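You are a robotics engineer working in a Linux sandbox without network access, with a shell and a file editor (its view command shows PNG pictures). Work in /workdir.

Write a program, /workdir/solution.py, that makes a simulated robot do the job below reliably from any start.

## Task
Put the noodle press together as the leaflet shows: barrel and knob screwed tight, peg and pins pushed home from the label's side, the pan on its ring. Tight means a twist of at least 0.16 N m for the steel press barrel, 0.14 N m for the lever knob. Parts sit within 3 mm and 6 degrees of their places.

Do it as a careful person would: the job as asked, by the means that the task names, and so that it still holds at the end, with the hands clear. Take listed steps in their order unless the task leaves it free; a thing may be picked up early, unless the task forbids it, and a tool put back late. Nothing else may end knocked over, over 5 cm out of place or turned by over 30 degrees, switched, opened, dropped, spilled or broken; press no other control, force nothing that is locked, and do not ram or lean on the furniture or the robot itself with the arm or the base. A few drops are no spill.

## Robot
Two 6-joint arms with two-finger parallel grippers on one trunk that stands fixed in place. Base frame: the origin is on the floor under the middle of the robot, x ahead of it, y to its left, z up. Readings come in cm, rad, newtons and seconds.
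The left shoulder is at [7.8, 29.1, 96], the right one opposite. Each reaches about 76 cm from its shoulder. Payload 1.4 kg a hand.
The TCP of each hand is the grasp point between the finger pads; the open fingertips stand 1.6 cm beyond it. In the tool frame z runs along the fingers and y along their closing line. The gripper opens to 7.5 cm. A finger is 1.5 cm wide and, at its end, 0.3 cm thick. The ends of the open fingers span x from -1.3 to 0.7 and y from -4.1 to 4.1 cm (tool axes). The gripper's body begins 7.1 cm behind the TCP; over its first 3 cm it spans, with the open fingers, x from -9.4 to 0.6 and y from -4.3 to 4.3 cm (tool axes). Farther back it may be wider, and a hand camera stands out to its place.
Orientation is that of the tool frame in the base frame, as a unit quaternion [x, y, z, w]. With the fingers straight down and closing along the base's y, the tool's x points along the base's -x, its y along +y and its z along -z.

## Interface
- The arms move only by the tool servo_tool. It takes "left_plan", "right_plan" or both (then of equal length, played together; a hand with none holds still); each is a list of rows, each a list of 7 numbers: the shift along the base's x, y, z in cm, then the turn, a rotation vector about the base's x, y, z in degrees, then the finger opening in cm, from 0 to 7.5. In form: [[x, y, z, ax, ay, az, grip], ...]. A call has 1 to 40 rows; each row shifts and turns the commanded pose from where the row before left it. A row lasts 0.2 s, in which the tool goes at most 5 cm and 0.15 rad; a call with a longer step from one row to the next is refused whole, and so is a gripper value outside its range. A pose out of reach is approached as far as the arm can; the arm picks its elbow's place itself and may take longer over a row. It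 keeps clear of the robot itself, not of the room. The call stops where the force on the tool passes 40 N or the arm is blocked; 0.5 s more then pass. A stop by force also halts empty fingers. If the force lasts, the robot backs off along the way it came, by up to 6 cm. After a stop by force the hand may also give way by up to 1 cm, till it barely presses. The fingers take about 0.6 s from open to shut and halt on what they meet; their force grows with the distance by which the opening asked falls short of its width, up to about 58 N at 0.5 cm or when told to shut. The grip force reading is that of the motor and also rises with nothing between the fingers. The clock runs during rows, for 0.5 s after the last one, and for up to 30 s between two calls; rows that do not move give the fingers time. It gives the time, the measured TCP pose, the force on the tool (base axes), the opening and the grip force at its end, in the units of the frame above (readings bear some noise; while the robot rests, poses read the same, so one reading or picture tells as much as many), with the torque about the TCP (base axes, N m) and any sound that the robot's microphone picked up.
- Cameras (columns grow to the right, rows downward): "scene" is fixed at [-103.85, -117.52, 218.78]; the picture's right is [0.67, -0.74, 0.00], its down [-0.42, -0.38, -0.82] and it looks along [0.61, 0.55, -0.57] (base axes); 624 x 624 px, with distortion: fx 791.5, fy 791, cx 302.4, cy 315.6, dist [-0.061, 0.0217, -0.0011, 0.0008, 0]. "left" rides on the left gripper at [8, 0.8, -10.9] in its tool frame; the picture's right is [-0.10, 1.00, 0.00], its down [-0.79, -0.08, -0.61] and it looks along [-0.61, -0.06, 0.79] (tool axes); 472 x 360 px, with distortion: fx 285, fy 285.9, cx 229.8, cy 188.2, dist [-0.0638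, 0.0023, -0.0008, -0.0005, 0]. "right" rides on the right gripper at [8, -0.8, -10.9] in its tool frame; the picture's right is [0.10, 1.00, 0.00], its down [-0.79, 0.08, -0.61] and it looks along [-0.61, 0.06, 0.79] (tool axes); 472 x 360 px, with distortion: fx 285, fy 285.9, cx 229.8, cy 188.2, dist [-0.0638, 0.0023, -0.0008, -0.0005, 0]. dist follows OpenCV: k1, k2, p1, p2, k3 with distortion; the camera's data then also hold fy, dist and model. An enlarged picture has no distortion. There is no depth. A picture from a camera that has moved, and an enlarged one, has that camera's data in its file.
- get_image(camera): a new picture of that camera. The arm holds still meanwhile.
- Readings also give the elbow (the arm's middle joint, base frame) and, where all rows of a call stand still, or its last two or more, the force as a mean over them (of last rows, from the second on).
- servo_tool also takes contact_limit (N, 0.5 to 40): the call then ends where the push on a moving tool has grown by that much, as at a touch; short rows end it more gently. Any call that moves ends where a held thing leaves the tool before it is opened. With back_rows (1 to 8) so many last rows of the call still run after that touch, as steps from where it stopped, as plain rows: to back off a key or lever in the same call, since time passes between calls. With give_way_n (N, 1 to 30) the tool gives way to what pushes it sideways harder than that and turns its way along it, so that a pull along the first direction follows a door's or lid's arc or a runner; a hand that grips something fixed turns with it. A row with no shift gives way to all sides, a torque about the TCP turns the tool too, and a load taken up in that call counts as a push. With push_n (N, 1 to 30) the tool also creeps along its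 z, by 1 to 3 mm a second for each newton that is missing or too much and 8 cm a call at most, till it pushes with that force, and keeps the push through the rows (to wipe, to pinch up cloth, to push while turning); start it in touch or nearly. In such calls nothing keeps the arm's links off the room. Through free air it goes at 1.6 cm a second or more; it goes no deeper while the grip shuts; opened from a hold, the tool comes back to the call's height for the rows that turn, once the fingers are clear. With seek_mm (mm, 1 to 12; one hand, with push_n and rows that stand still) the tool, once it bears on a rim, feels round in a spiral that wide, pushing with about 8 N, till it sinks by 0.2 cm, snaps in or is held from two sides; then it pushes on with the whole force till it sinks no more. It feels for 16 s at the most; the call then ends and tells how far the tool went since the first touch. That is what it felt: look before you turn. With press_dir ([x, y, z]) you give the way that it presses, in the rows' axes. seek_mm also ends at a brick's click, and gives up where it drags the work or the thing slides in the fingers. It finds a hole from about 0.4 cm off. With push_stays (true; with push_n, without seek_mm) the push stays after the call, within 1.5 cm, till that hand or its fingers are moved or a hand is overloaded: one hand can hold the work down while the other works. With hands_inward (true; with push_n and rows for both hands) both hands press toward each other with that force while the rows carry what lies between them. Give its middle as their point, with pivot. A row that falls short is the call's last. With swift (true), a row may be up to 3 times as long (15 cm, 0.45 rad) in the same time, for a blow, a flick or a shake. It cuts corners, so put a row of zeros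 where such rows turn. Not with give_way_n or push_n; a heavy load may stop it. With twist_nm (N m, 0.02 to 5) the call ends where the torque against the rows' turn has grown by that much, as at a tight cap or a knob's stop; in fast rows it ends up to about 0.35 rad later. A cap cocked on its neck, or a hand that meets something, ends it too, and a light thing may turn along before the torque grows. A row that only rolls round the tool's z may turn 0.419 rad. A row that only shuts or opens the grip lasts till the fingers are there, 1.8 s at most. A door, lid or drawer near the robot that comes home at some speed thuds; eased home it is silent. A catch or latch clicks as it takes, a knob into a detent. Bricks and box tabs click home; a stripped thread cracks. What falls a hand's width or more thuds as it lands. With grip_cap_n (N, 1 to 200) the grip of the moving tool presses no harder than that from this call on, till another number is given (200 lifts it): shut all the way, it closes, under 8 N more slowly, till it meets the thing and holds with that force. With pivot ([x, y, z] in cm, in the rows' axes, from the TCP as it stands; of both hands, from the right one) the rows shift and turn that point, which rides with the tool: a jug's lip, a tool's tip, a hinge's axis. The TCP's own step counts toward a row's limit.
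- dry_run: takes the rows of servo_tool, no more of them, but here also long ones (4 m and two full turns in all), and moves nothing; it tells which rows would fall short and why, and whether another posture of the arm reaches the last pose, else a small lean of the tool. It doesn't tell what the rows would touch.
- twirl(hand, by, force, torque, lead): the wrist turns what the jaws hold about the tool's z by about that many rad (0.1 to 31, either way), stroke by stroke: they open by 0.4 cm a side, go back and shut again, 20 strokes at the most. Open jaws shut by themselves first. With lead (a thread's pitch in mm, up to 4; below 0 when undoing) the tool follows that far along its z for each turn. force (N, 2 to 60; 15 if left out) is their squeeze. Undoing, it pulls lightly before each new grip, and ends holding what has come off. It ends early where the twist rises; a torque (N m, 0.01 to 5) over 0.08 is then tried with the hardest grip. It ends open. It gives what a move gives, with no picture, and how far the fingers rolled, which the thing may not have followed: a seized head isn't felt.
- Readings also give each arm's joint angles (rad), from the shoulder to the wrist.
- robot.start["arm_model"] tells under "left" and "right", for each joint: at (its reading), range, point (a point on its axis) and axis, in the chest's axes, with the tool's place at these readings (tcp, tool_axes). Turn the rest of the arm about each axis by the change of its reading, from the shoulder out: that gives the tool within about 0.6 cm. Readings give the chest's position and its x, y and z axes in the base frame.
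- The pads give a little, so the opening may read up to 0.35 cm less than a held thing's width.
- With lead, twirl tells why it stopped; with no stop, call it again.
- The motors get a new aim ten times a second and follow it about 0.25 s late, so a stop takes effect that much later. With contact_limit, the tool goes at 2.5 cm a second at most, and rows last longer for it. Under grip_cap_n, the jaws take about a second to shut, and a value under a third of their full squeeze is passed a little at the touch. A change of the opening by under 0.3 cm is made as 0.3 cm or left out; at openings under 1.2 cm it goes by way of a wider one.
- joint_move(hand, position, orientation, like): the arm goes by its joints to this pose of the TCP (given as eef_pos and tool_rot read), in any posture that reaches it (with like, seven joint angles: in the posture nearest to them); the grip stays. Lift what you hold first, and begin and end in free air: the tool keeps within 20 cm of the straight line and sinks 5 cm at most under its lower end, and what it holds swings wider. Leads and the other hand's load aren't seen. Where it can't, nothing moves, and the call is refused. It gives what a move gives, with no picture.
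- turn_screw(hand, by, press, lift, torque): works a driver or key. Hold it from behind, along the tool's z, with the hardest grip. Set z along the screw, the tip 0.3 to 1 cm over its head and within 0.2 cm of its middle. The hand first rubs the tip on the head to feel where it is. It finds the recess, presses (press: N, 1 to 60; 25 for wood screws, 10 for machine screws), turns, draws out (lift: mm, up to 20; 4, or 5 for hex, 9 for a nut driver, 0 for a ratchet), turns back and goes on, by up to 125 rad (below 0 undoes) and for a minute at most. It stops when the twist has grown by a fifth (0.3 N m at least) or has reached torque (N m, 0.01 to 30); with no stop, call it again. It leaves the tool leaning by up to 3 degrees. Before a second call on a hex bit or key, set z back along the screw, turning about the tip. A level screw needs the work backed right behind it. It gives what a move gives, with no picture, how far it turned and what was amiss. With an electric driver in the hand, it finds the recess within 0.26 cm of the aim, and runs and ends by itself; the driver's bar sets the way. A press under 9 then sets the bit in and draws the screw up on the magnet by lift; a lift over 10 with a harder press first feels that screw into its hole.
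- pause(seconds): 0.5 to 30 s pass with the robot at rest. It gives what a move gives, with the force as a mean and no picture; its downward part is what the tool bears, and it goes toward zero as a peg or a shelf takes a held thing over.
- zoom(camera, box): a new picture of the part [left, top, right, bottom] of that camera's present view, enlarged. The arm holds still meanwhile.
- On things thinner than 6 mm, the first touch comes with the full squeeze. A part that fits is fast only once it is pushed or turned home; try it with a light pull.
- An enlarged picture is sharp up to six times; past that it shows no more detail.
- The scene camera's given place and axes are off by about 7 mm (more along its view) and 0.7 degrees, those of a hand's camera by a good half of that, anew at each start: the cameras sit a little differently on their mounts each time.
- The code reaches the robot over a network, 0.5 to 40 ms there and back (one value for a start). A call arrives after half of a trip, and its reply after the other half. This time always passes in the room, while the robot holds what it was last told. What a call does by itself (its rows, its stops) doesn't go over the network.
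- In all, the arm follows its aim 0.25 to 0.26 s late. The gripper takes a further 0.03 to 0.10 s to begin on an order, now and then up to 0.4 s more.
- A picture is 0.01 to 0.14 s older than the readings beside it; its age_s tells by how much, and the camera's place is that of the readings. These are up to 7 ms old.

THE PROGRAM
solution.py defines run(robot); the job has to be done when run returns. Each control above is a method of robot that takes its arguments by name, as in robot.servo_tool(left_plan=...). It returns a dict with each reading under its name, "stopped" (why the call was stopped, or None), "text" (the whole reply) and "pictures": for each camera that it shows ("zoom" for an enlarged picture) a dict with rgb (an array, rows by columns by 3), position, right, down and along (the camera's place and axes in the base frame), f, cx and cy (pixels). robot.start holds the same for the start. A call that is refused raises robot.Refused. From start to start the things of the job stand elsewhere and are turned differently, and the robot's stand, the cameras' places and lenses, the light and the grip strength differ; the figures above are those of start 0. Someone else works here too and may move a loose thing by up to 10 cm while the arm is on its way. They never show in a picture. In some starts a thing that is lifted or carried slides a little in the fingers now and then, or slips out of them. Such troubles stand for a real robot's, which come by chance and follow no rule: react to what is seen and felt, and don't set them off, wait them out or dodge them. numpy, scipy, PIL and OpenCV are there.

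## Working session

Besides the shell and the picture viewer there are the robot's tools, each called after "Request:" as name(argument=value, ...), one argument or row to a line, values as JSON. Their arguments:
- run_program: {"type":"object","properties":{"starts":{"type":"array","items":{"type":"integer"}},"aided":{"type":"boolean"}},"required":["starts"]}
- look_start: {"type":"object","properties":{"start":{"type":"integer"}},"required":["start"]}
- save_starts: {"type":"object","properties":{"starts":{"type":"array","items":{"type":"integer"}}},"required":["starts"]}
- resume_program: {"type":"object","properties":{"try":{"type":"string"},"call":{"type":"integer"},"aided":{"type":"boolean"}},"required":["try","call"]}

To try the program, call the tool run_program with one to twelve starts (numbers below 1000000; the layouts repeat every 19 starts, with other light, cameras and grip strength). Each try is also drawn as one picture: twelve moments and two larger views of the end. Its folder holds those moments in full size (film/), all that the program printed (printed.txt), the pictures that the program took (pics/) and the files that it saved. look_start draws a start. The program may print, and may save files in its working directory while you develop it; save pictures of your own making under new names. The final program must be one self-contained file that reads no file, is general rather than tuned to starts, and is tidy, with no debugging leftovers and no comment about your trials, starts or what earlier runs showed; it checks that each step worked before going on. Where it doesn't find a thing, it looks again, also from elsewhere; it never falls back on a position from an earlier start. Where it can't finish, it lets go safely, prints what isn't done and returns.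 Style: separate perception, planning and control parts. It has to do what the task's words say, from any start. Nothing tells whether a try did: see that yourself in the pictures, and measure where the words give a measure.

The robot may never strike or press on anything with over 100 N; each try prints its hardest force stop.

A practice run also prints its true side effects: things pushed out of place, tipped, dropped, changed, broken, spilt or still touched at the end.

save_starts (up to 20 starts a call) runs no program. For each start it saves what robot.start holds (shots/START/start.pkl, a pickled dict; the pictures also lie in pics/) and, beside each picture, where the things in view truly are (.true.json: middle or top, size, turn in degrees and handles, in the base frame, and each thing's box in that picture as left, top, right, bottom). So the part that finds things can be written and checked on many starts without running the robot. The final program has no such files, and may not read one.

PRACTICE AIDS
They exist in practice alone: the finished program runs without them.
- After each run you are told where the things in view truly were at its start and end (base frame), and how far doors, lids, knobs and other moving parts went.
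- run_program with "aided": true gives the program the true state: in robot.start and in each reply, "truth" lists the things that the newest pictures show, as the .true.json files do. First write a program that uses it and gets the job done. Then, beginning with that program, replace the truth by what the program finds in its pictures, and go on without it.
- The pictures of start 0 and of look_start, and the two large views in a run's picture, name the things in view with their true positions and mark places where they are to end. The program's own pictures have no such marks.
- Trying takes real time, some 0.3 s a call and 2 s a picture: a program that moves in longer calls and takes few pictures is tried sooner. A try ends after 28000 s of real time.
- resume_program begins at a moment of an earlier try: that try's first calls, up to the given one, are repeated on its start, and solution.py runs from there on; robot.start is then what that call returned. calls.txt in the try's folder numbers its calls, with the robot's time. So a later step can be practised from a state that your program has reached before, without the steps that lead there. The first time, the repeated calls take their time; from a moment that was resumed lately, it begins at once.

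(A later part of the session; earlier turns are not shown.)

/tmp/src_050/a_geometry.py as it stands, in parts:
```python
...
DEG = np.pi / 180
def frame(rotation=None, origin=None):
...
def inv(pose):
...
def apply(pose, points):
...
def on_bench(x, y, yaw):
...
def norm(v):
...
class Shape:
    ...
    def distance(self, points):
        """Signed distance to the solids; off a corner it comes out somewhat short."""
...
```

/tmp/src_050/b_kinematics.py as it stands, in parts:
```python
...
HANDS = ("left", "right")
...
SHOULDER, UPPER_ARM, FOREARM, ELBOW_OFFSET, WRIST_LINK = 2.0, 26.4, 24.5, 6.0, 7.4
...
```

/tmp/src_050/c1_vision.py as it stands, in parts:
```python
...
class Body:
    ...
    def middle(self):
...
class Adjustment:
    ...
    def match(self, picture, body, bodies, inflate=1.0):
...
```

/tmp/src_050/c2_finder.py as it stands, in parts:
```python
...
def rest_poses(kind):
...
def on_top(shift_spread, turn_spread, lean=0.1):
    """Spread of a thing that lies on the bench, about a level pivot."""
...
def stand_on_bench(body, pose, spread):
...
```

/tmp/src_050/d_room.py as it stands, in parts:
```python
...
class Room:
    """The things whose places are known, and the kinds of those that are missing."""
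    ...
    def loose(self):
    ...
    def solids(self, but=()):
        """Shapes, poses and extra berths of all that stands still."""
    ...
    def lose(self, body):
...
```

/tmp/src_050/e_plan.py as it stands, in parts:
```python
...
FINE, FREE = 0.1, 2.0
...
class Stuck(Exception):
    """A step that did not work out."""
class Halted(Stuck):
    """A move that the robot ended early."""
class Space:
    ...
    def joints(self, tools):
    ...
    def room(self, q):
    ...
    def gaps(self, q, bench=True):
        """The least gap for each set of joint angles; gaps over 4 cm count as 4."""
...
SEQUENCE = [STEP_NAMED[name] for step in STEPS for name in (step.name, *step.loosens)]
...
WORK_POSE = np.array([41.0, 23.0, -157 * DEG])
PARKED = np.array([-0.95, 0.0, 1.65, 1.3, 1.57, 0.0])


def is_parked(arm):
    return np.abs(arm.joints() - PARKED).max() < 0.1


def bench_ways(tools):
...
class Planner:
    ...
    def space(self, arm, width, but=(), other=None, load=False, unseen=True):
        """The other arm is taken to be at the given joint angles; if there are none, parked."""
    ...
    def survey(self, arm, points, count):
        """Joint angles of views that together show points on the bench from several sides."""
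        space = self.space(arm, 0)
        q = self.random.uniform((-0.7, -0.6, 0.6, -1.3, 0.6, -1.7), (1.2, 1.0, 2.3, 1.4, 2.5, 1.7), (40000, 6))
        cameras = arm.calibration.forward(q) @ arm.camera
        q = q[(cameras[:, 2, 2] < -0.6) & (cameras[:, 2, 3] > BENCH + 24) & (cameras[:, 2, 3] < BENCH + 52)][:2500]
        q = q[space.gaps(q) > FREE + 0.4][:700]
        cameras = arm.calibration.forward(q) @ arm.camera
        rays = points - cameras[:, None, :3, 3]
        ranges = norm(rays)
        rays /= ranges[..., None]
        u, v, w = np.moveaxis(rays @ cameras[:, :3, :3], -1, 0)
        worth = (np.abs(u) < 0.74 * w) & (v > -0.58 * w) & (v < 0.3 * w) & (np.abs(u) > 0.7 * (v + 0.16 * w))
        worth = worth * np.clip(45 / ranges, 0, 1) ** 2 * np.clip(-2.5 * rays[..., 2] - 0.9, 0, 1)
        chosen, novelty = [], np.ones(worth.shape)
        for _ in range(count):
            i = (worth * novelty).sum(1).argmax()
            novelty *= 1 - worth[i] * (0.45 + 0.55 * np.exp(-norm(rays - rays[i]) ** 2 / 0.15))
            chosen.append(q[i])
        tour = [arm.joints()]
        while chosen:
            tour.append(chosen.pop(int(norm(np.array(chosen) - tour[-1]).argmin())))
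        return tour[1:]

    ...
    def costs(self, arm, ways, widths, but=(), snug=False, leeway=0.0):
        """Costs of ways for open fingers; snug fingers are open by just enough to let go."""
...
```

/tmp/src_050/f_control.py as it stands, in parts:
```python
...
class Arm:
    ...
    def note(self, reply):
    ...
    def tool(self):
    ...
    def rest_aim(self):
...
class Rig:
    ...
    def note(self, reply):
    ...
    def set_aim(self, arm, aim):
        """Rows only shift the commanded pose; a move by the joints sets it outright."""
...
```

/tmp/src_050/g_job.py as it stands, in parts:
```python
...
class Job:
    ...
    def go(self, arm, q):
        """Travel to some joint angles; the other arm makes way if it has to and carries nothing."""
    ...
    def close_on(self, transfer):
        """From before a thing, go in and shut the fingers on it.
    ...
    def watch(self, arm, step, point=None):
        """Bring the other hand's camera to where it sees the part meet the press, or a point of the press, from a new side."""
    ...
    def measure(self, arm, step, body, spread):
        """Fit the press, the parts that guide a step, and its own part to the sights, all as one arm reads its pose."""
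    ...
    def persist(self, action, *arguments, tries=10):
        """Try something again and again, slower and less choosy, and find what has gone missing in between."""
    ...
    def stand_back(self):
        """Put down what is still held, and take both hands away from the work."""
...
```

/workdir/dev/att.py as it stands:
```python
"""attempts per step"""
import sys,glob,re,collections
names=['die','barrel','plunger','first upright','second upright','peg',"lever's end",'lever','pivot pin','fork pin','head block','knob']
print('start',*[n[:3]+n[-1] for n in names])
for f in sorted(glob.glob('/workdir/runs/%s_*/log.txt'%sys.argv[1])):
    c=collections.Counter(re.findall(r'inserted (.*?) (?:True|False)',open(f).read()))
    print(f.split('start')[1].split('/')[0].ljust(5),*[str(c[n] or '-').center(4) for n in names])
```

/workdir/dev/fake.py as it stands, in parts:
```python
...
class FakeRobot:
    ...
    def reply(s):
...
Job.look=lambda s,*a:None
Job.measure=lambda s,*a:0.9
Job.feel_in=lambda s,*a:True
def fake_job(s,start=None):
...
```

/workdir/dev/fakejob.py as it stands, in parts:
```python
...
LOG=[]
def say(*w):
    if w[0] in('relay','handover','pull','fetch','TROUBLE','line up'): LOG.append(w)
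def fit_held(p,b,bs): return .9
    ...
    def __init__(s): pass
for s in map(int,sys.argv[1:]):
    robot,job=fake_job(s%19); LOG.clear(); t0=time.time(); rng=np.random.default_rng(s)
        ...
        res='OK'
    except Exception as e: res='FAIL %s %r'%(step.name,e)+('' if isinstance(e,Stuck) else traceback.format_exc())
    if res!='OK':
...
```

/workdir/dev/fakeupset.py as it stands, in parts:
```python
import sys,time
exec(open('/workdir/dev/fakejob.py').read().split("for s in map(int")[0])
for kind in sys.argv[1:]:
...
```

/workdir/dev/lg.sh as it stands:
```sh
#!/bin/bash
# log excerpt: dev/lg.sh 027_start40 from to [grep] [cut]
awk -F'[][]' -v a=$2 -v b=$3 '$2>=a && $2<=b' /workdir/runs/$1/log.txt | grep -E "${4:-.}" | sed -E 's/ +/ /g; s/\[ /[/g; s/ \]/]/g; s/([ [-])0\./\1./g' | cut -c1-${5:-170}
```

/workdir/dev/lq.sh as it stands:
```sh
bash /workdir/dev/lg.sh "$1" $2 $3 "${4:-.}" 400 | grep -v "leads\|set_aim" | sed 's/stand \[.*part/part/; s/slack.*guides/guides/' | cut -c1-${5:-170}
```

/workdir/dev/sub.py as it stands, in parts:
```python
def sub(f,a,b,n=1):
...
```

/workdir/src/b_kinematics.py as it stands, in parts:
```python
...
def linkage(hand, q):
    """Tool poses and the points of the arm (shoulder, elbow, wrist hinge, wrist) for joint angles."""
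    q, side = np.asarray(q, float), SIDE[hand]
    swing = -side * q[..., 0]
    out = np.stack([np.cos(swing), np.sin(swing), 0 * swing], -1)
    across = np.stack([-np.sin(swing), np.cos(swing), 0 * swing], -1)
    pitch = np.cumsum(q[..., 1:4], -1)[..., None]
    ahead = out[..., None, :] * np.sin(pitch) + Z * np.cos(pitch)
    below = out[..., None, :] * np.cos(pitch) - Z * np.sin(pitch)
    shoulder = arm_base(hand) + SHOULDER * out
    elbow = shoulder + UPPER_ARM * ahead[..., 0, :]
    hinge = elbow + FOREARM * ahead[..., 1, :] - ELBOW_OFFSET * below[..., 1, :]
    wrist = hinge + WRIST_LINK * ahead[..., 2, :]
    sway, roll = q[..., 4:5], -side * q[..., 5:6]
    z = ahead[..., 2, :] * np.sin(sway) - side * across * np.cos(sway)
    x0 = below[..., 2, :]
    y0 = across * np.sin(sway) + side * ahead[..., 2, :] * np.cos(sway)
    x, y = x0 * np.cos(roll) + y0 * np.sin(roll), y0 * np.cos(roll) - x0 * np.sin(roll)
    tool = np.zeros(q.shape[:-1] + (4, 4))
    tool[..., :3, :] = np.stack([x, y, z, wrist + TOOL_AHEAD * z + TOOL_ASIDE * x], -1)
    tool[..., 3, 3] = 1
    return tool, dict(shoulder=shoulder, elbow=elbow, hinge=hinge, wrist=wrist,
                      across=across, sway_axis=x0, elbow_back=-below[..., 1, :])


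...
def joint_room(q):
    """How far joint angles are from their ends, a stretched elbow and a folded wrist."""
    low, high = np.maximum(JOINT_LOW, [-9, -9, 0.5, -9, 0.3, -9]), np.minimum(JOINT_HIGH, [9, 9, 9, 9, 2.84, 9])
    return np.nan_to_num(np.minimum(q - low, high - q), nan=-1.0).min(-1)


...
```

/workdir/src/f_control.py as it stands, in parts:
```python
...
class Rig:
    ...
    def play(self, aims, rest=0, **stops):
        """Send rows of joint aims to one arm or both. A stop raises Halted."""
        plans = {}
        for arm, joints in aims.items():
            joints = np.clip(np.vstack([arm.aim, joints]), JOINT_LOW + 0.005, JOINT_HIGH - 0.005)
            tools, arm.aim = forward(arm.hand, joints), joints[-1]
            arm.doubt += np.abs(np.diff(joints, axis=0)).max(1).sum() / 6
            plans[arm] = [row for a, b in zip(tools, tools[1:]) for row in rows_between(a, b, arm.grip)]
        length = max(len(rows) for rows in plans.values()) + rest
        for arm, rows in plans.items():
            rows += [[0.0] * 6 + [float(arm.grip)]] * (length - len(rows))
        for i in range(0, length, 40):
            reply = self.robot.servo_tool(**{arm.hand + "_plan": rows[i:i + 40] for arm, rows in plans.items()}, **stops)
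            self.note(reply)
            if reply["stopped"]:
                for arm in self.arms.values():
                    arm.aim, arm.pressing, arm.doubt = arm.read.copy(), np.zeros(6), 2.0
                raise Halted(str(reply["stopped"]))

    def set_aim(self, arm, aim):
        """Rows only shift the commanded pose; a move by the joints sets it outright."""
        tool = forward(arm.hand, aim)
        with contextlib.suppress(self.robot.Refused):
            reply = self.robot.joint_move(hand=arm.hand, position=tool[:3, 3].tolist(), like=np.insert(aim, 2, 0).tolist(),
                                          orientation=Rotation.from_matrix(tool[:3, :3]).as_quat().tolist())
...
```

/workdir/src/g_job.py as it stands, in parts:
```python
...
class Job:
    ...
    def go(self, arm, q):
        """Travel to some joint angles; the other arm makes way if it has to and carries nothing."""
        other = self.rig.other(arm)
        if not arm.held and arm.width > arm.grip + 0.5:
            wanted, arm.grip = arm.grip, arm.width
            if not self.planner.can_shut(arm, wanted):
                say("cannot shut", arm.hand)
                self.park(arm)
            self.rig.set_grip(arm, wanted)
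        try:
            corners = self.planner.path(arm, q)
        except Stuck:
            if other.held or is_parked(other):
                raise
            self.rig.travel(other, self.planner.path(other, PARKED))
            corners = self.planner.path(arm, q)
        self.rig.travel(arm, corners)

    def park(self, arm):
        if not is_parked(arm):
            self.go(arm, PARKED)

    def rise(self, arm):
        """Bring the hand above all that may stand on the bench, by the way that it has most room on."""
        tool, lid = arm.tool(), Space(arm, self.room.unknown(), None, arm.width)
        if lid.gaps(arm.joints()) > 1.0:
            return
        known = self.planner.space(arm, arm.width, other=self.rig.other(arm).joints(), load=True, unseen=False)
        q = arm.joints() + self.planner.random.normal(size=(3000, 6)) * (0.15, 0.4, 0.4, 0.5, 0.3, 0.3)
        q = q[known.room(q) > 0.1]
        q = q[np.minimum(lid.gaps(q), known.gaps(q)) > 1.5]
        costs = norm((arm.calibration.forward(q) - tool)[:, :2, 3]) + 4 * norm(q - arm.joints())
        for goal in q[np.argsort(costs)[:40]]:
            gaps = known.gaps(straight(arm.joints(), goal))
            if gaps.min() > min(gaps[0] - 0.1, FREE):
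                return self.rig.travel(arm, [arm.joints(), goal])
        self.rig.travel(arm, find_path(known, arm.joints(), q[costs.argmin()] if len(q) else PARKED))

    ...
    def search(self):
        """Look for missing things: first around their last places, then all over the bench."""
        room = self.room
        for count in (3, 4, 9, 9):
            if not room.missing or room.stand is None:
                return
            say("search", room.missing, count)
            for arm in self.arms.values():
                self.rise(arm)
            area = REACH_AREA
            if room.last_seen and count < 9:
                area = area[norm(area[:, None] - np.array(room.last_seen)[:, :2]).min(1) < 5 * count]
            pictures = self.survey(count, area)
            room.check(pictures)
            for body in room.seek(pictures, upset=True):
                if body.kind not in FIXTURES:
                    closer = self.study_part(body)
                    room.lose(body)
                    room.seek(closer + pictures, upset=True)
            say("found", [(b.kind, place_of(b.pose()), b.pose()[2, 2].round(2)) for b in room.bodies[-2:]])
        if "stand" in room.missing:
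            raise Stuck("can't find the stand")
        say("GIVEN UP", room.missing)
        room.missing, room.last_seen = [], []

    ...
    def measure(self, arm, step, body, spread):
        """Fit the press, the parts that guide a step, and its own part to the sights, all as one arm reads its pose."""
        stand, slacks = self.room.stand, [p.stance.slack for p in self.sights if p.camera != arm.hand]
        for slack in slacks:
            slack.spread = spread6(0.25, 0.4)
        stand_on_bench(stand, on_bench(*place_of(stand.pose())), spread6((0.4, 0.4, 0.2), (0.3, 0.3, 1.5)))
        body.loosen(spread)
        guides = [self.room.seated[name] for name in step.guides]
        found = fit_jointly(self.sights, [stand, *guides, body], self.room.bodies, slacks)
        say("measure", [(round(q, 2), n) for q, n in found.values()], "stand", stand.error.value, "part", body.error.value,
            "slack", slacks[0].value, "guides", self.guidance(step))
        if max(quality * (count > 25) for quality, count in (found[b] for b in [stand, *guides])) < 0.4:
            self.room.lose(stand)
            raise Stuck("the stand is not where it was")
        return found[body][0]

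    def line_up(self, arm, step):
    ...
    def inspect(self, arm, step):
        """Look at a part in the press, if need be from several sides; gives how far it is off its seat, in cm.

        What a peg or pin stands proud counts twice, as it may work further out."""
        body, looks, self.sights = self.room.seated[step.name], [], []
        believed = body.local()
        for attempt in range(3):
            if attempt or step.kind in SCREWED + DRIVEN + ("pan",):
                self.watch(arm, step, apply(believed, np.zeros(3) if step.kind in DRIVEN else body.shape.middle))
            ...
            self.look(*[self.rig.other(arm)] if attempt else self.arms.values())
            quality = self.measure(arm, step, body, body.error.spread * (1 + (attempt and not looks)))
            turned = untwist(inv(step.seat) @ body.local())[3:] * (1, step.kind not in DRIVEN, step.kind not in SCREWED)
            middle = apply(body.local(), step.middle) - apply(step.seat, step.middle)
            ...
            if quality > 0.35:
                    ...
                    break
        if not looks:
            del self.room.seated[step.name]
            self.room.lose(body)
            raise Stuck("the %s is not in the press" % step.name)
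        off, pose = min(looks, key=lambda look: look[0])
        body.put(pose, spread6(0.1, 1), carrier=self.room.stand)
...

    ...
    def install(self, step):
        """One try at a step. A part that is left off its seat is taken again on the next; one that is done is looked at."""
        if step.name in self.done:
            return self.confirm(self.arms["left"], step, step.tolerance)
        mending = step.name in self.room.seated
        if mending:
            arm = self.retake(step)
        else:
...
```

```bash
cd /workdir && cat > /tmp/e.py <<'EOF'
exec(open('/workdir/dev/sub.py').read())
sub('b_','''    """How far joint angles are from their ends, a stretched elbow and a folded wrist."""
''','''    """How far joint angles are from their ends, a stretched elbow, a folded wrist and a wrist over the shoulder."""
''')
sub('b_','''    return np.nan_to_num(np.minimum(q - low, high - q), nan=-1.0).min(-1)
''','''    pitch = np.cumsum(q[..., 1:4], -1)
    out = SHOULDER + np.sin(pitch) @ (UPPER_ARM, FOREARM, WRIST_LINK) - ELBOW_OFFSET * np.cos(pitch[..., 1])
    return np.nan_to_num(np.minimum(np.minimum(q - low, high - q).min(-1), (out - 7.0) / 40), nan=-1.0)
''')
sub('e_','''PARKED = np.array([-0.95, 0.0, 1.65, 1.3, 1.57, 0.0])
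''','''PARKED = np.array([-0.95, 0.0, 1.65, 1.3, 1.57, 0.0])
PARKED_LADEN = np.array([-0.95, 0.0, 1.05, 1.3, 1.57, 0.0])


def parking(arm):
    return PARKED_LADEN if arm.held else PARKED
''')
sub('e_','np.abs(arm.joints() - PARKED).max()','np.abs(arm.joints() - parking(arm)).max()')
sub('e_','''        q = q[space.gaps(q) > FREE + 0.4][:700]''','''        q = q[(space.room(q) > 0.05) & (space.gaps(q) > FREE + 0.4)][:700]''')
sub('g_','''            self.go(arm, PARKED)''','''            self.go(arm, parking(arm))''')
sub('g_','''q[costs.argmin()] if len(q) else PARKED))''','''q[costs.argmin()] if len(q) else parking(arm)))''')
sub('f_','''        """Send rows of joint aims to one arm or both. A stop raises Halted."""''','''        """Send rows of joint aims to one arm or both. A stop raises Halted; a row out of reach just ends the move."""''')
sub('f_','''                raise Halted(str(reply["stopped"]))
''','''                raise Halted(str(reply["stopped"]))
            if "out of reach" in reply["text"]:
                for arm in aims:
                    arm.aim, arm.pressing, arm.doubt = arm.read.copy(), np.zeros(6), 2.0
                    self.set_aim(arm, arm.rest_aim())
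                break
''')
sub('g_','''        return found[body][0]
''','''        return found[body]
''')
sub('g_','''        body, looks, self.sights = self.room.seated[step.name], [], []
''','''        body, looks, in_view, self.sights = self.room.seated[step.name], [], False, []
''')
sub('g_','''            quality = self.measure(arm, step, body, body.error.spread * (1 + (attempt and not looks)))
''','''            quality, count = self.measure(arm, step, body, body.error.spread * (1 + (in_view and not looks)))
            in_view = in_view or count > 25
''')
sub('g_','''        if not looks:
            del self.room.seated[step.name]
            self.room.lose(body)
            raise Stuck("the %s is not in the press" % step.name)
''','''        if not looks:
            if in_view:
                self.room.lose(self.room.seated.pop(step.name))
            raise Stuck("the %s is not seen in the press" % step.name)
''')
sub('g_','''        if step.name in self.done:
            return self.confirm''','''        if step.name in self.done:
            self.sights = []
            self.watch(self.arms["right"], step, step.seat[:3, 3] - 0.5 * step.inward)
            return self.confirm''')
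EOF
python3 /tmp/e.py; sed -n '/^STEPS/,/^PARKED/p' src/e_plan.py; sed -i 's/Job.measure=lambda s,\*a:0.9/Job.measure=lambda s,*a:(0.9,100)/' dev/fake.py; grep -n "def rest_poses" -A22 src/*.py | cut -d- -f3- | head -30
```

```text
STEPS = [
    Step("die", "die", (4, 0, 10.6), (0, 0, 0.8), spin=1.2),
    Step("barrel", "barrel", (4, 0, 12.3), (0, 0, 0.8), hover=1.0),
    Step("plunger", "plunger", (4, 0, 10.9), (0, 0, 6.4), aim=0.06, spin=0.8),
    Step("first upright", "upright", (-9.5, 1.8, 8.4), (0, 0, 3.0), aside=(0, 1.8, -0.7), lean=(-2, 0), aim=0.05, spin=0.5),
    Step("second upright", "upright", (-9.5, -1.8, 8.4), (0, 0, 3.0), aside=(0, -1.8, -0.7), lean=(2, 0), aim=0.05, spin=0.5),
    Step("peg", "peg", (-9.5, -4.0, 9.9), (0, -8.4, 0), tip=(0, 8.4, 0), stirs=1),
    Step("lever", "lever", (3.25, 0, 18.4), (0, 0, 2.6), ["plunger"], tip=(-1.0, 0, 0), lean=(0, -7), berth=(0.45, 0, 0), spin=1.0, stirs=4,
         opener=Step("lever's end", "lever", (3.7, 0, 22.0), (0, 0, 3.4), UPRIGHTS, tip=(-12.4, 0, 0), spin=1.0, stirs=1, firm=0)),
    Step("pivot pin", "pin", (-9.5, -2.6, 19.7), (0, -5.6, 0), ["second upright"], tip=(0, 5.6, 0), stirs=1),
    Step("fork pin", "pin", (4.0, -1.75, 19.7), (0, -5.6, 0), ["plunger"], tip=(0, 5.6, 0), stirs=1, loosens=["pivot pin"]),
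    Step("head block", "head", (-9.5, 0, 23.4), (0, 0, 2.0), UPRIGHTS, spin=0.8),
    Step("knob", "knob", (15.7, 0, 20.0), (0, 0, 1.0), ["lever"], hover=1.0, loosens=["fork pin", "pivot pin"]),
    Step("pan", "pan", (4, 0, 1.6), (0, 0, 0.1), hover=0.7, aside=(0, -11.0, -1.5), firm=0, opening=3.0, tolerance=0.19),
]
STEP_NAMED = {step.name: step for step in STEPS}
SEQUENCE = [STEP_NAMED[name] for step in STEPS for name in (step.name, *step.loosens)]

# Where the other hand backs the press against a peg or pin: the face's y, the fingers' opening
# and the turns of their closing line about the pin, from upright, in degrees.
BACKINGS = {"peg": (4.0, 2.4, np.arange(0, 360, 15)), "pivot pin": (2.6, 2.4, np.arange(0, 360, 15)),
            "fork pin": (0.9, 4.6, (75, 90, 105, 255, 270, 285))}


# ======================================================================================
# Planning 3: views, transfers and the moving of the stand
# ======================================================================================

WORK_POSE = np.array([41.0, 23.0, -157 * DEG])
PARKED = np.array([-0.95, 0.0, 1.65, 1.3, 1.57, 0.0])
src/c2_finder.py:38:def rest_poses(kind):
    return [resting(kind, down) for down in DOWNS.get(kind, [-Z])]


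def on_top(shift_spread, turn_spread, lean=0.1):
    """Spread of a thing that lies on the bench, about a level pivot."""
    return spread6((shift_spread, shift_spread, 0.02 + lean / 10), (lean, lean, turn_spread))


def stand_on_bench(body, pose, spread):
    pivot = shift(*apply(pose, body.shape.middle)[:2], BENCH)
    body.put(pivot, spread, inv(pivot) @ pose)


def colour_agreement(pictures, body, others):
    """The shares of a body's visible silhouettes that have its paint and the bench's, and the pixels of each."""
    own, bare, counts = 0.0, 0.0, []
    for picture in pictures:
        mask = picture.silhouette(body.shape, picture.view_of(body))
        if mask.any():
            eye, paints = picture.pose()[:3, 3], picture.paints()
            mask &= picture.open_view([b for b in others if b is not body and
                                       norm(b.middle() - eye) - b.shape.radius < norm(body.middle() - eye)], 0)
```

```bash
cd /workdir && cat > dev/fakefault.py <<'EOF'
"""python3 dev/fakefault.py seeds... : whole job on the ideal stand-in, with random stops, slips and failed looks"""
import sys,time,collections
src=open('/workdir/dev/fakejob.py').read(); exec(src[:src.index('for s in map(int')])
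def say(*w):
    if w[0] in('relay','handover','fetch','TROUBLE','FAULT','GIVEN UP','search'): LOG.append(w)
    if os.environ.get('V') and w[0] in('relay','handover','fetch','TROUBLE','FAULT','GIVEN UP','search','line up','grip','cannot shut'): print(*w)
W={}
def where(): return '/'.join(f.name for f in traceback.extract_stack() if 'g_job' in f.filename and f.name not in('persist','install'))
def fault(kind,p):
    if W['left']>0 and W['rng'].random()<p: W['left']-=1; say('FAULT',kind,where()); return True
def servo(s,**k):
    s.calls+=1; n=max(len(k.get(h+'_plan',[])) for h in HANDS); stop=None; cut=n; job=W['job']
    carried=[h for h in HANDS if h+'_plan' in k and job.arms[h].held and s.hold.get(h) and where().endswith('/go')]
    if fault('stop',.004): stop,cut='force',W['rng'].integers(n)+1
    elif carried and fault('slip',.03): stop,cut='slip',W['rng'].integers(n)+1
    for h in HANDS:
        for r in k.get(h+'_plan',[])[:cut]:
            assert norm(np.array(r[:3]))<=5 and norm(np.array(r[3:6]))*DEG<=.15 and 0<=r[6]<=7.5,r
            T=s.T[h]; s.T[h]=frame(cv2.Rodrigues(np.array(r[3:6])*DEG)[0]@T[:3,:3],T[:3,3]+r[:3])
            if r[6]==0 and W.get('closing') and W['closing'][0]==h: s.hold[h]=W['closing'][1]
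            if r[6]>s.hold.get(h,0): s.hold[h]=0
            s.w[h]=max(r[6],s.hold.get(h,0))
    if stop=='slip': s.hold[carried[0]]=0; s.w[carried[0]]=0
    s.time+=.5+.2*cut
    return dict(s.reply(),stopped=stop)
FakeRobot.servo_tool=servo
_lose=Room.lose
def lose(s,b):
    _lose(s,b)
    if b is not s.stand: W['lost'].append(b)
Room.lose=lose
def seek(s,pictures,upset):
    if 'stand' in s.missing: s.missing.remove('stand')
    out,rng=[],W['rng']
    for b in W['lost']:
        if b.kind not in s.missing: continue
        if b.carrier is not None:
            for i in range(4000):
                rests=rest_poses(b.kind); p=on_bench(*(b.middle()[:2]+rng.normal(size=2)*(3+i/50)),rng.uniform(0,6.3))@rests[rng.integers(len(rests))]; skin=apply(p,b.shape.skin)
                if (skin[:,:2]>(24,-38)).all() and (skin[:,:2]<(66,68)).all() and min(sh.distance(apply(inv(po),skin)).min() for sh,po,_ in s.solids())>1: break
            stand_on_bench(b,p,on_top(.3,2))
        s.bodies.append(b); s.missing.remove(b.kind); out.append(b)
    W['lost']=[b for b in W['lost'] if b not in out]
    if not s.missing: s.last_seen=[]
    return out
Room.seek=seek
def measure(s,arm,step,body,spread):
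    if fault('stand',.008): s.room.lose(s.room.stand); raise Stuck('the stand is not where it was')
    return .9,100
Job.measure=measure
_insp=Job.inspect
Job.inspect=lambda s,arm,step:_insp(s,arm,step)+(1.0 if where().endswith('confirm') and fault('off',.05) else 0)
_hold=Job.check_hold
Job.check_hold=lambda s,arm,p:2.0 if fault('slid',.02) else 0.0
def check(s,p):
    if where().endswith('refind') and s.loose() and fault('moved',.02): s.lose(s.loose()[W['rng'].integers(len(s.loose()))])
Room.check=check
for s in map(int,sys.argv[1:]):
    robot,job=fake_job(s%19); del job.close_on,job.let_go; LOG.clear(); t0=time.time(); rng=np.random.default_rng(s); W.update(job=job,rng=rng,left=10,lost=[],closing=None)
    def closing(t):
        W['closing']=(t.arm.hand,t.width)
        try: Job.close_on(job,t)
        finally: W['closing']=None
    job.close_on=closing; job.rig.close_up=lambda *a:None
    class P:
        def __init__(s,hand): s.T=job.arms[hand].tool()@job.arms[hand].camera
        def pose(s): return s.T
    job.rig.picture=P
    for a in job.arms.values(): a.calibration.offsets.value=rng.normal(size=6).clip(-2,2)*np.array([.6,.6,.7,2.1,1.5,1.8])*DEG
    job.rig.note(robot.reply())
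    try:
        for step in SEQUENCE: job.persist(job.install,step)
        W['left']=0; job.stand_back()
        res='OK' if all(is_parked(a) and not a.held for a in job.arms.values()) else 'NOT PARKED'
    except Exception as e: res='FAIL %s %r'%(step.name,e)+('' if isinstance(e,Stuck) else traceback.format_exc())
    notes=[]
    for i,w in enumerate(LOG):
        if w[0]=='FAULT': last=w
        elif w[0]=='TROUBLE' and LOG[i-1][0]!='FAULT': notes.append('%s@%s -> %s'%(*(last[1:] if any(x[0]=='FAULT' for x in LOG[:i]) else ('','')),w[1]))
    print(s,res,'%.0fs'%(time.time()-t0),sum(w[0]=='FAULT' for w in LOG),'faults',dict(collections.Counter(notes)) or '',flush=True)
EOF
(timeout 560 python3 dev/fakefault.py $(seq 0 9) > /tmp/fa.txt 2>&1 &  timeout 560 python3 dev/fakefault.py $(seq 10 19) > /tmp/fb.txt 2>&1; wait); cat /tmp/fa.txt /tmp/fb.txt | cut -c1-260 | head -50
```

```text
0 OK 35s 5 faults 
1 OK 33s 4 faults 
2 OK 37s 4 faults 
3 OK 41s 10 faults 
4 OK 25s 4 faults 
5 OK 30s 8 faults 
6 OK 25s 2 faults 
7 OK 20s 2 faults 
8 OK 35s 4 faults 
9 OK 17s 2 faults 
10 OK 36s 5 faults 
11 OK 28s 4 faults 
12 OK 28s 5 faults 
13 OK 24s 6 faults 
14 OK 37s 6 faults 
15 OK 19s 2 faults 
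16 OK 32s 10 faults 
17 OK 33s 7 faults {'stop@fetch/relay/pick -> the head sits badly in the fingers': 1}
18 OK 36s 8 faults 
19 OK 24s 3 faults 
```

```bash
cd /workdir && sed -i "s/W\['rng'\].random()<p:/W['rng'].random()<p*float(os.environ.get('K',1))*(W['job'].attempt<4):/; s/left=10,/left=30,/" dev/fakefault.py && (K=4 timeout 570 python3 dev/fakefault.py $(seq 20 39) > /tmp/fa.txt 2>&1 &  K=4 timeout 570 python3 dev/fakefault.py $(seq 40 59) > /tmp/fb.txt 2>&1; wait); cat /tmp/fa.txt /tmp/fb.txt | cut -c1-330 | head -50
```

```text
20 OK 81s 30 faults 
21 OK 70s 27 faults 
22 OK 76s 30 faults 
23 OK 74s 27 faults 
24 OK 60s 19 faults {'stop@fetch/relay/hand_over/go -> the pin sits badly in the fingers': 1, 'stop@fetch/relay/hand_over/let_go -> the pin sits badly in the fingers': 1}
25 OK 66s 17 faults 
26 OK 58s 22 faults 
27 OK 68s 30 faults 
40 OK 72s 23 faults {'stop@fetch/relay/put_down -> the upright sits badly in the fingers': 1, 'stop@fetch/relay/hand_over/put_away/put_down -> the peg sits badly in the fingers': 1, 'stop@fetch/relay/hand_over/close_on -> the pin sits badly in the fingers': 1}
41 OK 64s 19 faults 
42 OK 58s 18 faults 
43 OK 66s 22 faults 
44 OK 52s 12 faults 
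45 OK 70s 30 faults 
46 OK 73s 30 faults 
47 OK 65s 23 faults 
```

```bash
cd /workdir; grep -E "TROUBLE|!!|closing True" runs/050_start1{29,30,31,32,33,34,36,37,38,39}/log.txt | cut -c10-170; grep -E "closing True" -A3 runs/050_start144/log.txt; python3 dev/att.py 050 | cut -c1-200
```

```text
start129/log.txt:[230] !! [] stopped in row 28 (left hand): the torque grew by the amount asked; the commanded pose is now the measured one
start129/log.txt:[803] !! [] stopped in row 24 (right hand): the held thing left the tool; the commanded pose is now the measured one
start129/log.txt:[803] TROUBLE stopped in row 24 (right hand): the held thing left the tool; the commanded pose is now the measured one
start130/log.txt:[109] TROUBLE the lever is not where it was
start130/log.txt:[209] closing True [-0.36  0.21 -0.51]
start130/log.txt:[228] closing True [-0.06  0.03 -0.33]
start130/log.txt:[440] closing True [ 0.05  0.07 -0.23]
start130/log.txt:[1063] !! [] stopped in row 18 (left hand): the torque grew by the amount asked; the commanded pose is now the measured one
start131/log.txt:[269] !! [] stopped in row 26 (left hand): the torque grew by the amount asked; the commanded pose is now the measured one
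start131/log.txt:[965] closing True [-0.26  0.07 -0.28]
start132/log.txt:[261] !! [] stopped in row 28 (left hand): the torque grew by the amount asked; the commanded pose is now the measured one
start132/log.txt:[643] !! [] stopped in row 6 (left hand): the held thing left the tool; the commanded pose is now the measured one
start132/log.txt:[643] TROUBLE stopped in row 6 (left hand): the held thing left the tool; the commanded pose is now the measured one
start132/log.txt:[1094] TROUBLE the pivot pin is off its seat
start132/log.txt:[1179] TROUBLE the pan is off its seat
start133/log.txt:[140] TROUBLE out of the left arm's reach
start133/log.txt:[162] TROUBLE the lever is not where it was
start133/log.txt:[185] TROUBLE the upright is not where it was
start133/log.txt:[337] !! [] stopped in row 28 (left hand): the torque grew by the amount asked; the commanded pose is now the measured one
start133/log.txt:[1077] !! [] stopped in row 6 (left hand): the held thing left the tool; the commanded pose is now the measured one
start133/log.txt:[1077] TROUBLE stopped in row 6 (left hand): the held thing left the tool; the commanded pose is now the measured one
start134/log.txt:[226] !! [] stopped in row 5 (left hand): the torque grew by the amount asked; the commanded pose is now the measured one
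start134/log.txt:[615] TROUBLE the pin has moved
start134/log.txt:[1047] !! [] stopped in row 16 (left hand): the torque grew by the amount asked; the commanded pose is now the measured one
start134/log.txt:[1081] TROUBLE the pivot pin is off its seat
start136/log.txt:[216] TROUBLE the barrel is not where it was
start136/log.txt:[333] !! [] stopped in row 25 (left hand): the torque grew by the amount asked; the commanded pose is now the measured one
start136/log.txt:[337] !! [] stopped in row 4 (left hand): the torque grew by the amount asked; the commanded pose is now the measured one
start136/log.txt:[536] !! [] stopped in row 2 (left hand): the held thing left the tool; the commanded pose is now the measured one
start136/log.txt:[537] !! [] stopped in row 1 (left hand): the held thing left the tool; the commanded pose is now the measured one
start136/log.txt:[537] TROUBLE stopped in row 1 (left hand): the held thing left the tool; the commanded pose is now the measured one
start136/log.txt:[573] TROUBLE the lever is not where it was
start136/log.txt:[1277] TROUBLE the pivot pin is off its seat
start137/log.txt:[240] !! [] stopped in row 27 (left hand): the torque grew by the amount asked; the commanded pose is now the measured one
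start137/log.txt:[343] closing True [-0.13 -0.04 -0.27]
start137/log.txt:[727] closing True [-0.12 -0.13 -0.23]
start137/log.txt:[1060] TROUBLE the pivot pin is off its seat
start138/log.txt:[164] closing True [-0.23 -0.02 -0.52]
start138/log.txt:[307] !! [] stopped in row 9 (left hand): the torque grew by the amount asked; the commanded pose is now the measured one
start138/log.txt:[334] closing True [-0.18 -0.12 -0.43]
start138/log.txt:[1068] !! [] stopped in row 21 (left hand): the torque grew by the amount asked; the commanded pose is now the measured one
start139/log.txt:[309] !! [] stopped in row 6 (left hand): the torque grew by the amount asked; the commanded pose is now the measured one
start139/log.txt:[634] TROUBLE the peg is off its seat
start139/log.txt:[1118] !! [] stopped in row 18 (left hand): the torque grew by the amount asked; the commanded pose is now the measured one
start139/log.txt:[1157] TROUBLE the pivot pin is off its seat
[619] closing True [-0.06  0.43 -0.46]
[624] closing False [-0.23  0.07 -0.19]
[625] grip pin right 1.46 [-0.37  0.04 -0.19 -0.    0.01  0.01]
[627] set_aim right [-0. -2. -0. -2. -2.  1.] [-1. -1. -2. -2. -2. -1.]
start diee barl plur firt sect pegg levd levr pivn forn heak knob
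129    1    1    1    1    1    1    1    2    1    1    1    1  
130    1    1    1    1    1    1    1    1    1    1    1    1  
131    1    1    1    1    4    1    1    2    1    1    1    1  
132    1    1    1    3    1    1    1    1    2    1    1    1  
133    1    1    1    1    1    1    1    1    1    1    1    1  
134    1    1    2    1    1    1    1    1    3    1    1    1  
135    1    1    1    1    -    -    -    -    -    -    -    -  
136    1    1    1    2    1    1    1    1    2    1    1    1  
137    1    1    1    1    1    1    1    1    2    1    1    1  
138    1    1    1    1    1    1    1    1    1    1    1    1  
139    2    1    1    3    1    2    1    1    2    1    1    1  
144    1    1    1    2    1    1    1    1    1    1    1    1  
```

```bash
cd /workdir && grep -E "inspect (pivot pin|peg)|inserted (pivot pin|peg)" runs/050_start1{32,34,36,37,39}/log.txt | cut -c15-120 | sed 's/log.txt://'; bash dev/lq.sh 050_start139 590 690 | grep -E "drive|seen|measure" | cut -c1-170 | head -50
```

```text
132/[551] inserted peg True True short by -0.02
132/[559] inspect peg 0.68 [-0.03  0.02 -0.09] [ 0.21 -0.   -0.19]
132/[745] inserted pivot pin True True short by 0.01
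132/[754] inspect pivot pin 0.77 [ 0.13  0.11 -0.02] [ 0.08 -0.    0.16]
132/[857] inspect pivot pin 0.86 [ 0.03  0.08 -0.01] [ 0.47 -0.   -0.21]
132/[1091] inspect pivot pin 0.81 [-0.01 -0.19 -0.02] [0.47 0.   0.02]
132/[1094] inspect pivot pin 0.78 [ 0.03 -0.17 -0.12] [ 0.81 -0.   -0.43]
132/[1104] inspect pivot pin 0.72 [ 0.04 -0.14 -0.01] [ 1.9   0.   -1.49]
132/[1107] inspect pivot pin 0.71 [ 0.05 -0.12 -0.03] [ 2.13  0.   -1.97]
132/[1131] inserted pivot pin True True short by -0.06
132/[1139] inspect pivot pin 0.77 [0.07 0.09 0.08] [ 1.7   0.   -1.55]
134/[544] inserted peg True True short by -0.02
134/[552] inspect peg 0.76 [ 0.01  0.   -0.07] [0.2  0.   0.12]
134/[707] inserted pivot pin True True short by 0.01
134/[715] inspect pivot pin 0.76 [-0.04  0.11 -0.02] [ 0.78 -0.   -0.46]
134/[815] inspect pivot pin 0.74 [0.05 0.15 0.02] [-0.01 -0.    0.48]
134/[1078] inspect pivot pin 0.79 [-0.01 -0.19 -0.02] [ 0.73 -0.    0.04]
134/[1081] inspect pivot pin 0.85 [-0.04 -0.25  0.02] [ 0.37  0.   -0.53]
134/[1090] inspect pivot pin 0.76 [ 0.07 -0.19 -0.01] [ 1.41  0.   -0.09]
134/[1093] inspect pivot pin 0.78 [ 0.06 -0.21 -0.03] [ 0.84 -0.    0.12]
134/[1118] inserted pivot pin True False short by 0.28
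134/[1137] inserted pivot pin True True short by -0.01
134/[1145] inspect pivot pin 0.67 [0.04 0.14 0.05] [0.14 0.   0.06]
136/[763] inserted peg True True short by 0.0
136/[771] inspect peg 0.73 [ 0.01 -0.01  0.  ] [ 0.46  0.   -0.23]
136/[912] inserted pivot pin True True short by -0.02
136/[920] inspect pivot pin 0.82 [ 0.05  0.12 -0.05] [ 0.68 -0.    0.26]
136/[1024] inspect pivot pin 0.77 [-0.02  0.08 -0.07] [ 1.37 -0.   -1.95]
136/[1271] inspect pivot pin 0.0 [0. 0. 0.] [0. 0. 0.]
136/[1274] inspect pivot pin 0.85 [-0.04 -0.46 -0.03] [ 1.03  0.   -0.46]
136/[1277] inspect pivot pin 0.71 [ 0.05 -0.33  0.  ] [-1.09 -0.   -0.12]
136/[1286] inspect pivot pin 0.7 [ 0.07 -0.47 -0.01] [ 0.65 -0.   -0.21]
136/[1289] inspect pivot pin 0.76 [ 0.06 -0.48 -0.02] [ 0.42 -0.   -0.06]
136/[1316] inserted pivot pin True True short by -0.02
136/[1324] inspect pivot pin 0.77 [0.1  0.09 0.12] [-1.37  0.    1.1 ]
137/[564] inserted peg True True short by -0.01
137/[572] inspect peg 0.74 [ 0.   -0.01 -0.02] [-0.1  -0.   -0.05]
137/[710] inserted pivot pin True True short by -0.05
137/[718] inspect pivot pin 0.81 [-0.11  0.15 -0.  ] [ 0.73  0.   -0.62]
137/[819] inspect pivot pin 0.87 [-0.01 -0.03 -0.08] [ 0.43 -0.    0.97]
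137/[1057] inspect pivot pin 0.76 [ 0.01 -0.15 -0.07] [ 0.94 -0.    0.05]
137/[1060] inspect pivot pin 0.75 [-0.01 -0.14 -0.04] [ 0.82  0.   -0.06]
137/[1071] inspect pivot pin 0.83 [-0.03 -0.16 -0.12] [ 0.75  0.   -0.39]
137/[1074] inspect pivot pin 0.84 [-0.05 -0.17 -0.11] [ 0.7  0.  -0.3]
137/[1099] inserted pivot pin True True short by -0.04
137/[1107] inspect pivot pin 0.85 [-0.09  0.12 -0.05] [ 1.11  0.   -0.69]
139/[622] inserted peg True True short by 0.11
139/[630] inspect peg 0.73 [ 0.   -0.14  0.01] [ 0.08 -0.    0.38]
139/[634] inspect peg 0.72 [-0.   -0.14  0.02] [0.02 0.   0.14]
139/[642] inspect peg 0.72 [ 0.03 -0.13  0.04] [0.56 0.   0.19]
139/[667] inserted peg True True short by 0.13
139/[675] inspect peg 0.73 [ 0.01 -0.13  0.05] [ 0.35  0.   -0.2 ]
139/[678] inspect peg 0.72 [ 0.   -0.13  0.06] [0.08 0.   0.11]
139/[794] inserted pivot pin True True short by -0.06
139/[802] inspect pivot pin 0.84 [-0.01  0.1   0.02] [ 0.1  -0.   -0.58]
139/[897] inspect pivot pin 0.72 [ 0.16 -0.01  0.07] [-0.27 -0.    0.22]
139/[1153] inspect pivot pin 0.8 [-0.   -0.16 -0.04] [ 0.88 -0.   -0.33]
139/[1157] inspect pivot pin 0.79 [ 0.02 -0.2  -0.08] [ 1.27 -0.   -0.61]
139/[1170] inspect pivot pin 0.68 [-0.11 -0.19 -0.09] [ 1.41  0.   -0.8 ]
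139/[1173] inspect pivot pin 0.71 [-0.01 -0.26 -0.05] [ 1.64 -0.   -0.98]
139/[1199] inserted pivot pin True True short by -0.09
139/[1207] inspect pivot pin 0.69 [-0.02  0.14 -0.05] [ 1.11 -0.   -0.74]
[591] drive .0 .0 at [-.26 -7.82 -.4] [-.97 -.08 .58] F [5.52 -2.05 3.62] back [-.06 .24 .18] F [11.07 2.97 6.2]
[592] drive 2.0 .0 at [-.22 -7.76 -.35] [-.96 -.06 .55] F [-3.5 -4.05 -1.68] back [.1 -.17 .21] F [11.99 5.07 5.49]
[593] drive 4.0 .0 at [-.15 -7.65 -.31] [-.77 .03 .5] F [-4.38 -5.85 -1.87] back [.17 -.3 .24] F [9.11 6.21 4.57]
[594] drive 6.0 .0 at [-.13 -7.59 -.3] [-.51 -.26 .86] F [-3.61 -9.35 -2.84] back [.22 -.39 .29] F [5.77 8.31 3.45]
[595] drive 8.0 -.17 at [-.1 -7.48 -.27] [-.41 -.33 .8] F [.34 -9.55 -4.63] back [.27 -.48 .3] F [6.61 9.26 4.55]
[596] drive 10.0 -.68 at [-.06 -7.29 -.21] [-.3 -.27 .48] F [.6 -10.96 -2.92] back [.32 -.56 .3] F [11.48 11.95 5.64]
[597] drive 12.0 -1.51 at [-. -7.09 -.15] [-.22 -.23 .28] F [.42 -11.87 -4.12] back [.34 -.62 .33] F [6.51 11.26 3.03]
[598] drive 14.0 -2.58 at [.06 -6.4 -.06] [.24 -.11 .04] F [-4.1 -13.5 -2.61] back [.38 -.66 .34] F [10.56 14.09 5.22]
[599] drive 14.0 -3.0 at [.15 -5.72 .08] [.57 -.25 -.24] F [-3.42 -13.69 -2.81] back [.37 -.65 .34] F [9.48 12.59 3.93]
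[600] drive 14.0 -3.0 at [.25 -4.93 .24] [.86 -.26 -.51] F [-3.32 -14.71 -2.4] back [.37 -.65 .34] F [7.28 12.78 3.92]
[601] drive 14.0 -3.0 at [.2 -4.41 .26] [.75 -.17 -.27] F [-3.43 -16.18 -.79] back [.36 -.64 .34] F [8.84 12.88 5.43]
[602] drive 14.0 -3.0 at [.22 -3.49 .16] [1.27 -.21 -.57] F [.17 -13.15 1.79] back [.36 -.64 .34] F [9.13 12.52 4.03]
[603] drive 14.0 -3.0 at [.17 -2.95 .2] [.79 -.05 -.44] F [-3.49 -16.6 -2.89] back [.36 -.64 .34] F [9.47 12.81 4.13]
[604] drive 14.0 -3.0 at [.1 -2.58 .12] [.35 -.11 -.18] F [-4.42 -15.98 -2.4] back [.36 -.64 .34] F [9.04 13.33 4.82]
[605] drive 14.0 -3.0 at [.12 -1.83 .07] [.76 . -.37] F [-.06 -13.91 2.5] back [.36 -.64 .34] F [8.59 13.3 4.42]
[606] drive 14.0 -3.0 at [.12 -1.33 .08] [.5 -.2 -.27] F [-1.31 -15.37 -4.] back [.36 -.64 .34] F [8.84 12.87 4.93]
[607] drive 14.0 -3.0 at [.07 -.88 .07] [.31 -.11 -.18] F [-.41 -14.78 -3.2] back [.36 -.64 .34] F [9.73 13.68 5.12]
[608] drive 14.0 -3.0 at [.02 -.57 .03] [.12 -.06 -.01] F [-1.12 -15.67 -3.59] back [.36 -.64 .34] F [8.69 13.04 4.43]
[609] drive 14.0 -3.0 at [.04 .19 -.03] [.62 .02 -.17] F [4.76 -14.39 .51] back [.36 -.64 .34] F [7.82 11.78 4.23]
[610] drive 14.0 -3.0 at [.05 .38 .05] [.65 -.06 -.11] F [.32 -14.89 -5.3] back [.36 -.64 .34] F [9. 13.23 4.22]
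[611] drive 16.0 -3.0 at [.12 .62 .09] [.55 .12 -.51] F [-1.6 -15.04 -5.8] back [.42 -.73 .36] F [14.36 15.82 6.22]
[612] drive 16.0 -3.0 at [.09 .51 .08] [.57 .04 -.39] F [-1.27 -12.02 -5.12] back [.43 -.73 .36] F [13.93 15.57 5.22]
[613] drive 18.0 -3.0 at [.11 .6 .14] [.65 .08 -.48] F [-3.25 -12.58 -5.62] back [.46 -.83 .37] F [13.23 16.96 5.01]
[614] drive 20.0 -3.0 at [.17 .65 .14] [.68 .07 -.66] F [-2.08 -13.64 -6.21] back [.53 -.94 .43] F [9.76 18.25 4.39]
[622] measure [(0.66, 788), (0.76, 82)] part [-.01 .04 -.05 -. .02 .] guides [. . .]
[630] measure [(0.66, 817), (0.73, 193)] part [. -.03 .01 . -. .01] guides [. . .]
[634] measure [(0.65, 1390), (0.72, 298)] part [-. -.02 .02 . . .] guides [. . .]
[642] measure [(0.65, 851), (0.72, 202)] part [.04 .01 .02 .01 . .] guides [. . .]
[652] drive .0 .0 at [-.14 .06 .15] [.42 -.37 .57] F [-2.43 -2.32 -2.1] back [-.05 .19 .12] F [4.01 1.19 3.11]
[653] drive 2.0 .0 at [-.17 .12 .14] [.38 -.19 .49] F [1.01 -4.93 -2.49] back [.09 -.15 .17] F [4.11 3.66 3.3]
[654] drive 4.0 .0 at [-.1 .14 .1] [.23 .07 .19] F [2.92 -4.56 -2.68] back [.19 -.27 .18] F [7.04 5.11 3.6]
[655] drive 6.0 .0 at [-.05 .21 .13] [.35 .1 .12] F [.93 -6.86 -2.98] back [.23 -.36 .23] F [4.56 7.17 2.49]
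[656] drive 8.0 -.04 at [-.03 .25 .14] [.35 .16 .03] F [-.28 -8.62 -3.18] back [.29 -.49 .24] F [1.75 6.99 1.49]
[657] drive 10.0 -.58 at [.02 .3 .13] [.31 .08 -.08] F [4. -8.32 -3.27] back [.33 -.55 .24] F [7.25 8.07 2.8]
[658] drive 12.0 -1.38 at [.06 .35 .15] [.23 -.03 -.14] F [4.43 -10.58 -3.97] back [.38 -.6 .25] F [12.14 11.28 5.3]
[667] measure [(0.67, 946), (0.69, 145)] part [.01 .02 -.05 -.01 -.02 .01] guides [. . .]
[675] measure [(0.69, 801), (0.73, 201)] part [.01 -. .05 .01 . -.] guides [. . .]
[678] measure [(0.67, 1337), (0.72, 316)] part [. -.01 .06 . . .] guides [. . .]
```

```bash
cd /workdir && cat > /tmp/t10.py <<'EOF'
import re,glob,sys,numpy as np
res={}
for f in sorted(glob.glob('runs/04[4679]_*/log.txt')+glob.glob('runs/05*_*/log.txt')):
    L=open(f).read().split('\n'); dr=[]
    for i,l in enumerate(L):
        m=re.match(r'\[\d+\] drive (\S+) \S+ at \[\s*(\S+)\s+(\S+)',l)
        if m: dr.append((float(m[1]),float(m[3])))
        m=re.match(r'\[\d+\] inserted (peg|pivot pin|fork pin) True (\w+) short by (\S+)',l)
        if m and dr:
            ins=[re.match(r'\[\d+\] inspect %s \S+ \[\s*\S+\s+(\S+)'%m[1],x) for x in L[i:i+8]]; ins=[float(x[1]) for x in ins if x]
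            sl=[a for a,b in dr if b<-0.6]
            res.setdefault(m[1],[]).append((f[5:-8],sl[-1] if sl else -1,dr[-1][0],float(m[3]),ins[0] if ins and m[2]=='True' else np.nan)); dr=[]
for k,v in res.items():
    a=np.array([x[1:] for x in v]); print(k,len(v))
    for s in np.unique(a[:,0]):
        b=a[a[:,0]==s]; print('  sliding',s,len(b),'end force',np.percentile(b[:,1],[0,50,100]),'short',np.percentile(b[:,2],[0,50,90,100]).round(2),'insp',np.nanpercentile(b[:,3],[0,10,50,100]).round(2))
EOF
python3 /tmp/t10.py 2>/dev/null; grep -h "heard" runs/04[4679]_*/log.txt runs/050_*/log.txt | sed 's/.*heard: //; s/\].*//' | sort | uniq -c
```

```text
peg 51
  sliding -1.0 5 end force [ 0. 12. 12.] short [0.   0.21 0.25 0.25] insp [-0.13 -0.12 -0.06  0.01]
  sliding 4.0 3 end force [12. 12. 12.] short [-0.04 -0.01 -0.01 -0.01] insp [-0.01 -0.01 -0.01  0.  ]
  sliding 6.0 9 end force [12. 12. 12.] short [-0.04 -0.02  0.01  0.02] insp [-0.02 -0.01 -0.01  0.03]
  sliding 8.0 9 end force [14. 14. 14.] short [-0.11 -0.02  0.03  0.12] insp [-0.07 -0.03  0.    0.02]
  sliding 10.0 10 end force [16. 16. 16.] short [-0.09 -0.    0.04  0.05] insp [-0.02 -0.01 -0.    0.01]
  sliding 12.0 5 end force [18. 18. 18.] short [-0.01  0.07  0.17  0.2 ] insp [-0.01 -0.01 -0.    0.01]
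  sliding 14.0 7 end force [20. 20. 20.] short [-0.12  0.04  0.18  0.2 ] insp [-0.14 -0.08  0.    0.02]
  sliding 16.0 1 end force [22. 22. 22.] short [0.03 0.03 0.03 0.03] insp [0.01 0.01 0.01 0.01]
  sliding 18.0 1 end force [24. 24. 24.] short [0.05 0.05 0.05 0.05] insp [-0.01 -0.01 -0.01 -0.01]
  sliding 20.0 1 end force [26. 26. 26.] short [0.25 0.25 0.25 0.25] insp [nan nan nan nan]
pivot pin 59
  sliding -1.0 13 end force [12. 12. 12.] short [-0.14 -0.05 -0.01  0.28] insp [0.05 0.09 0.12 0.15]
  sliding 4.0 9 end force [12. 12. 12.] short [-0.06  0.01  0.03  0.08] insp [0.08 0.09 0.1  0.15]
  sliding 6.0 16 end force [12. 12. 14.] short [-0.12 -0.    0.09  0.13] insp [-0.07  0.06  0.11  0.13]
  sliding 8.0 9 end force [14. 14. 14.] short [-0.11  0.    0.08  0.34] insp [0.   0.05 0.11 0.13]
  sliding 10.0 7 end force [16. 16. 16.] short [0.   0.01 0.02 0.02] insp [0.02 0.06 0.1  0.12]
  sliding 12.0 4 end force [18. 18. 18.] short [-0.09 -0.04  0.02  0.04] insp [0.06 0.08 0.11 0.12]
  sliding 14.0 1 end force [20. 20. 20.] short [0.02 0.02 0.02 0.02] insp [0.08 0.08 0.08 0.08]
fork pin 45
  sliding -1.0 1 end force [12. 12. 12.] short [-0.01 -0.01 -0.01 -0.01] insp [0.02 0.02 0.02 0.02]
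  sliding 2.0 1 end force [12. 12. 12.] short [-0.05 -0.05 -0.05 -0.05] insp [0.14 0.14 0.14 0.14]
  sliding 4.0 10 end force [12. 12. 12.] short [-0.3  -0.02  0.03  0.09] insp [0.01 0.02 0.06 0.13]
  sliding 6.0 10 end force [12. 12. 12.] short [-0.54 -0.06  0.01  0.02] insp [0.01 0.03 0.06 0.11]
  sliding 8.0 9 end force [14. 14. 14.] short [-0.25 -0.03  0.    0.02] insp [-0.16 -0.02  0.04  0.06]
  sliding 10.0 5 end force [16. 16. 16.] short [-0.1  -0.02  0.05  0.09] insp [0.01 0.01 0.03 0.09]
  sliding 12.0 5 end force [18. 18. 20.] short [-0.2  -0.03  0.02  0.04] insp [-0.05 -0.03  0.02  0.06]
  sliding 14.0 1 end force [20. 20. 20.] short [-0.03 -0.03 -0.03 -0.03] insp [0.01 0.01 0.01 0.01]
  sliding 16.0 2 end force [22. 22. 22.] short [-0.03 -0.01  0.01  0.01] insp [0.03 0.03 0.04 0.04]
  sliding 18.0 1 end force [24. 24. 24.] short [-0.09 -0.09 -0.09 -0.09] insp [0.06 0.06 0.06 0.06]
      2 thud'
      1 thud, thud, thud, thud'
```

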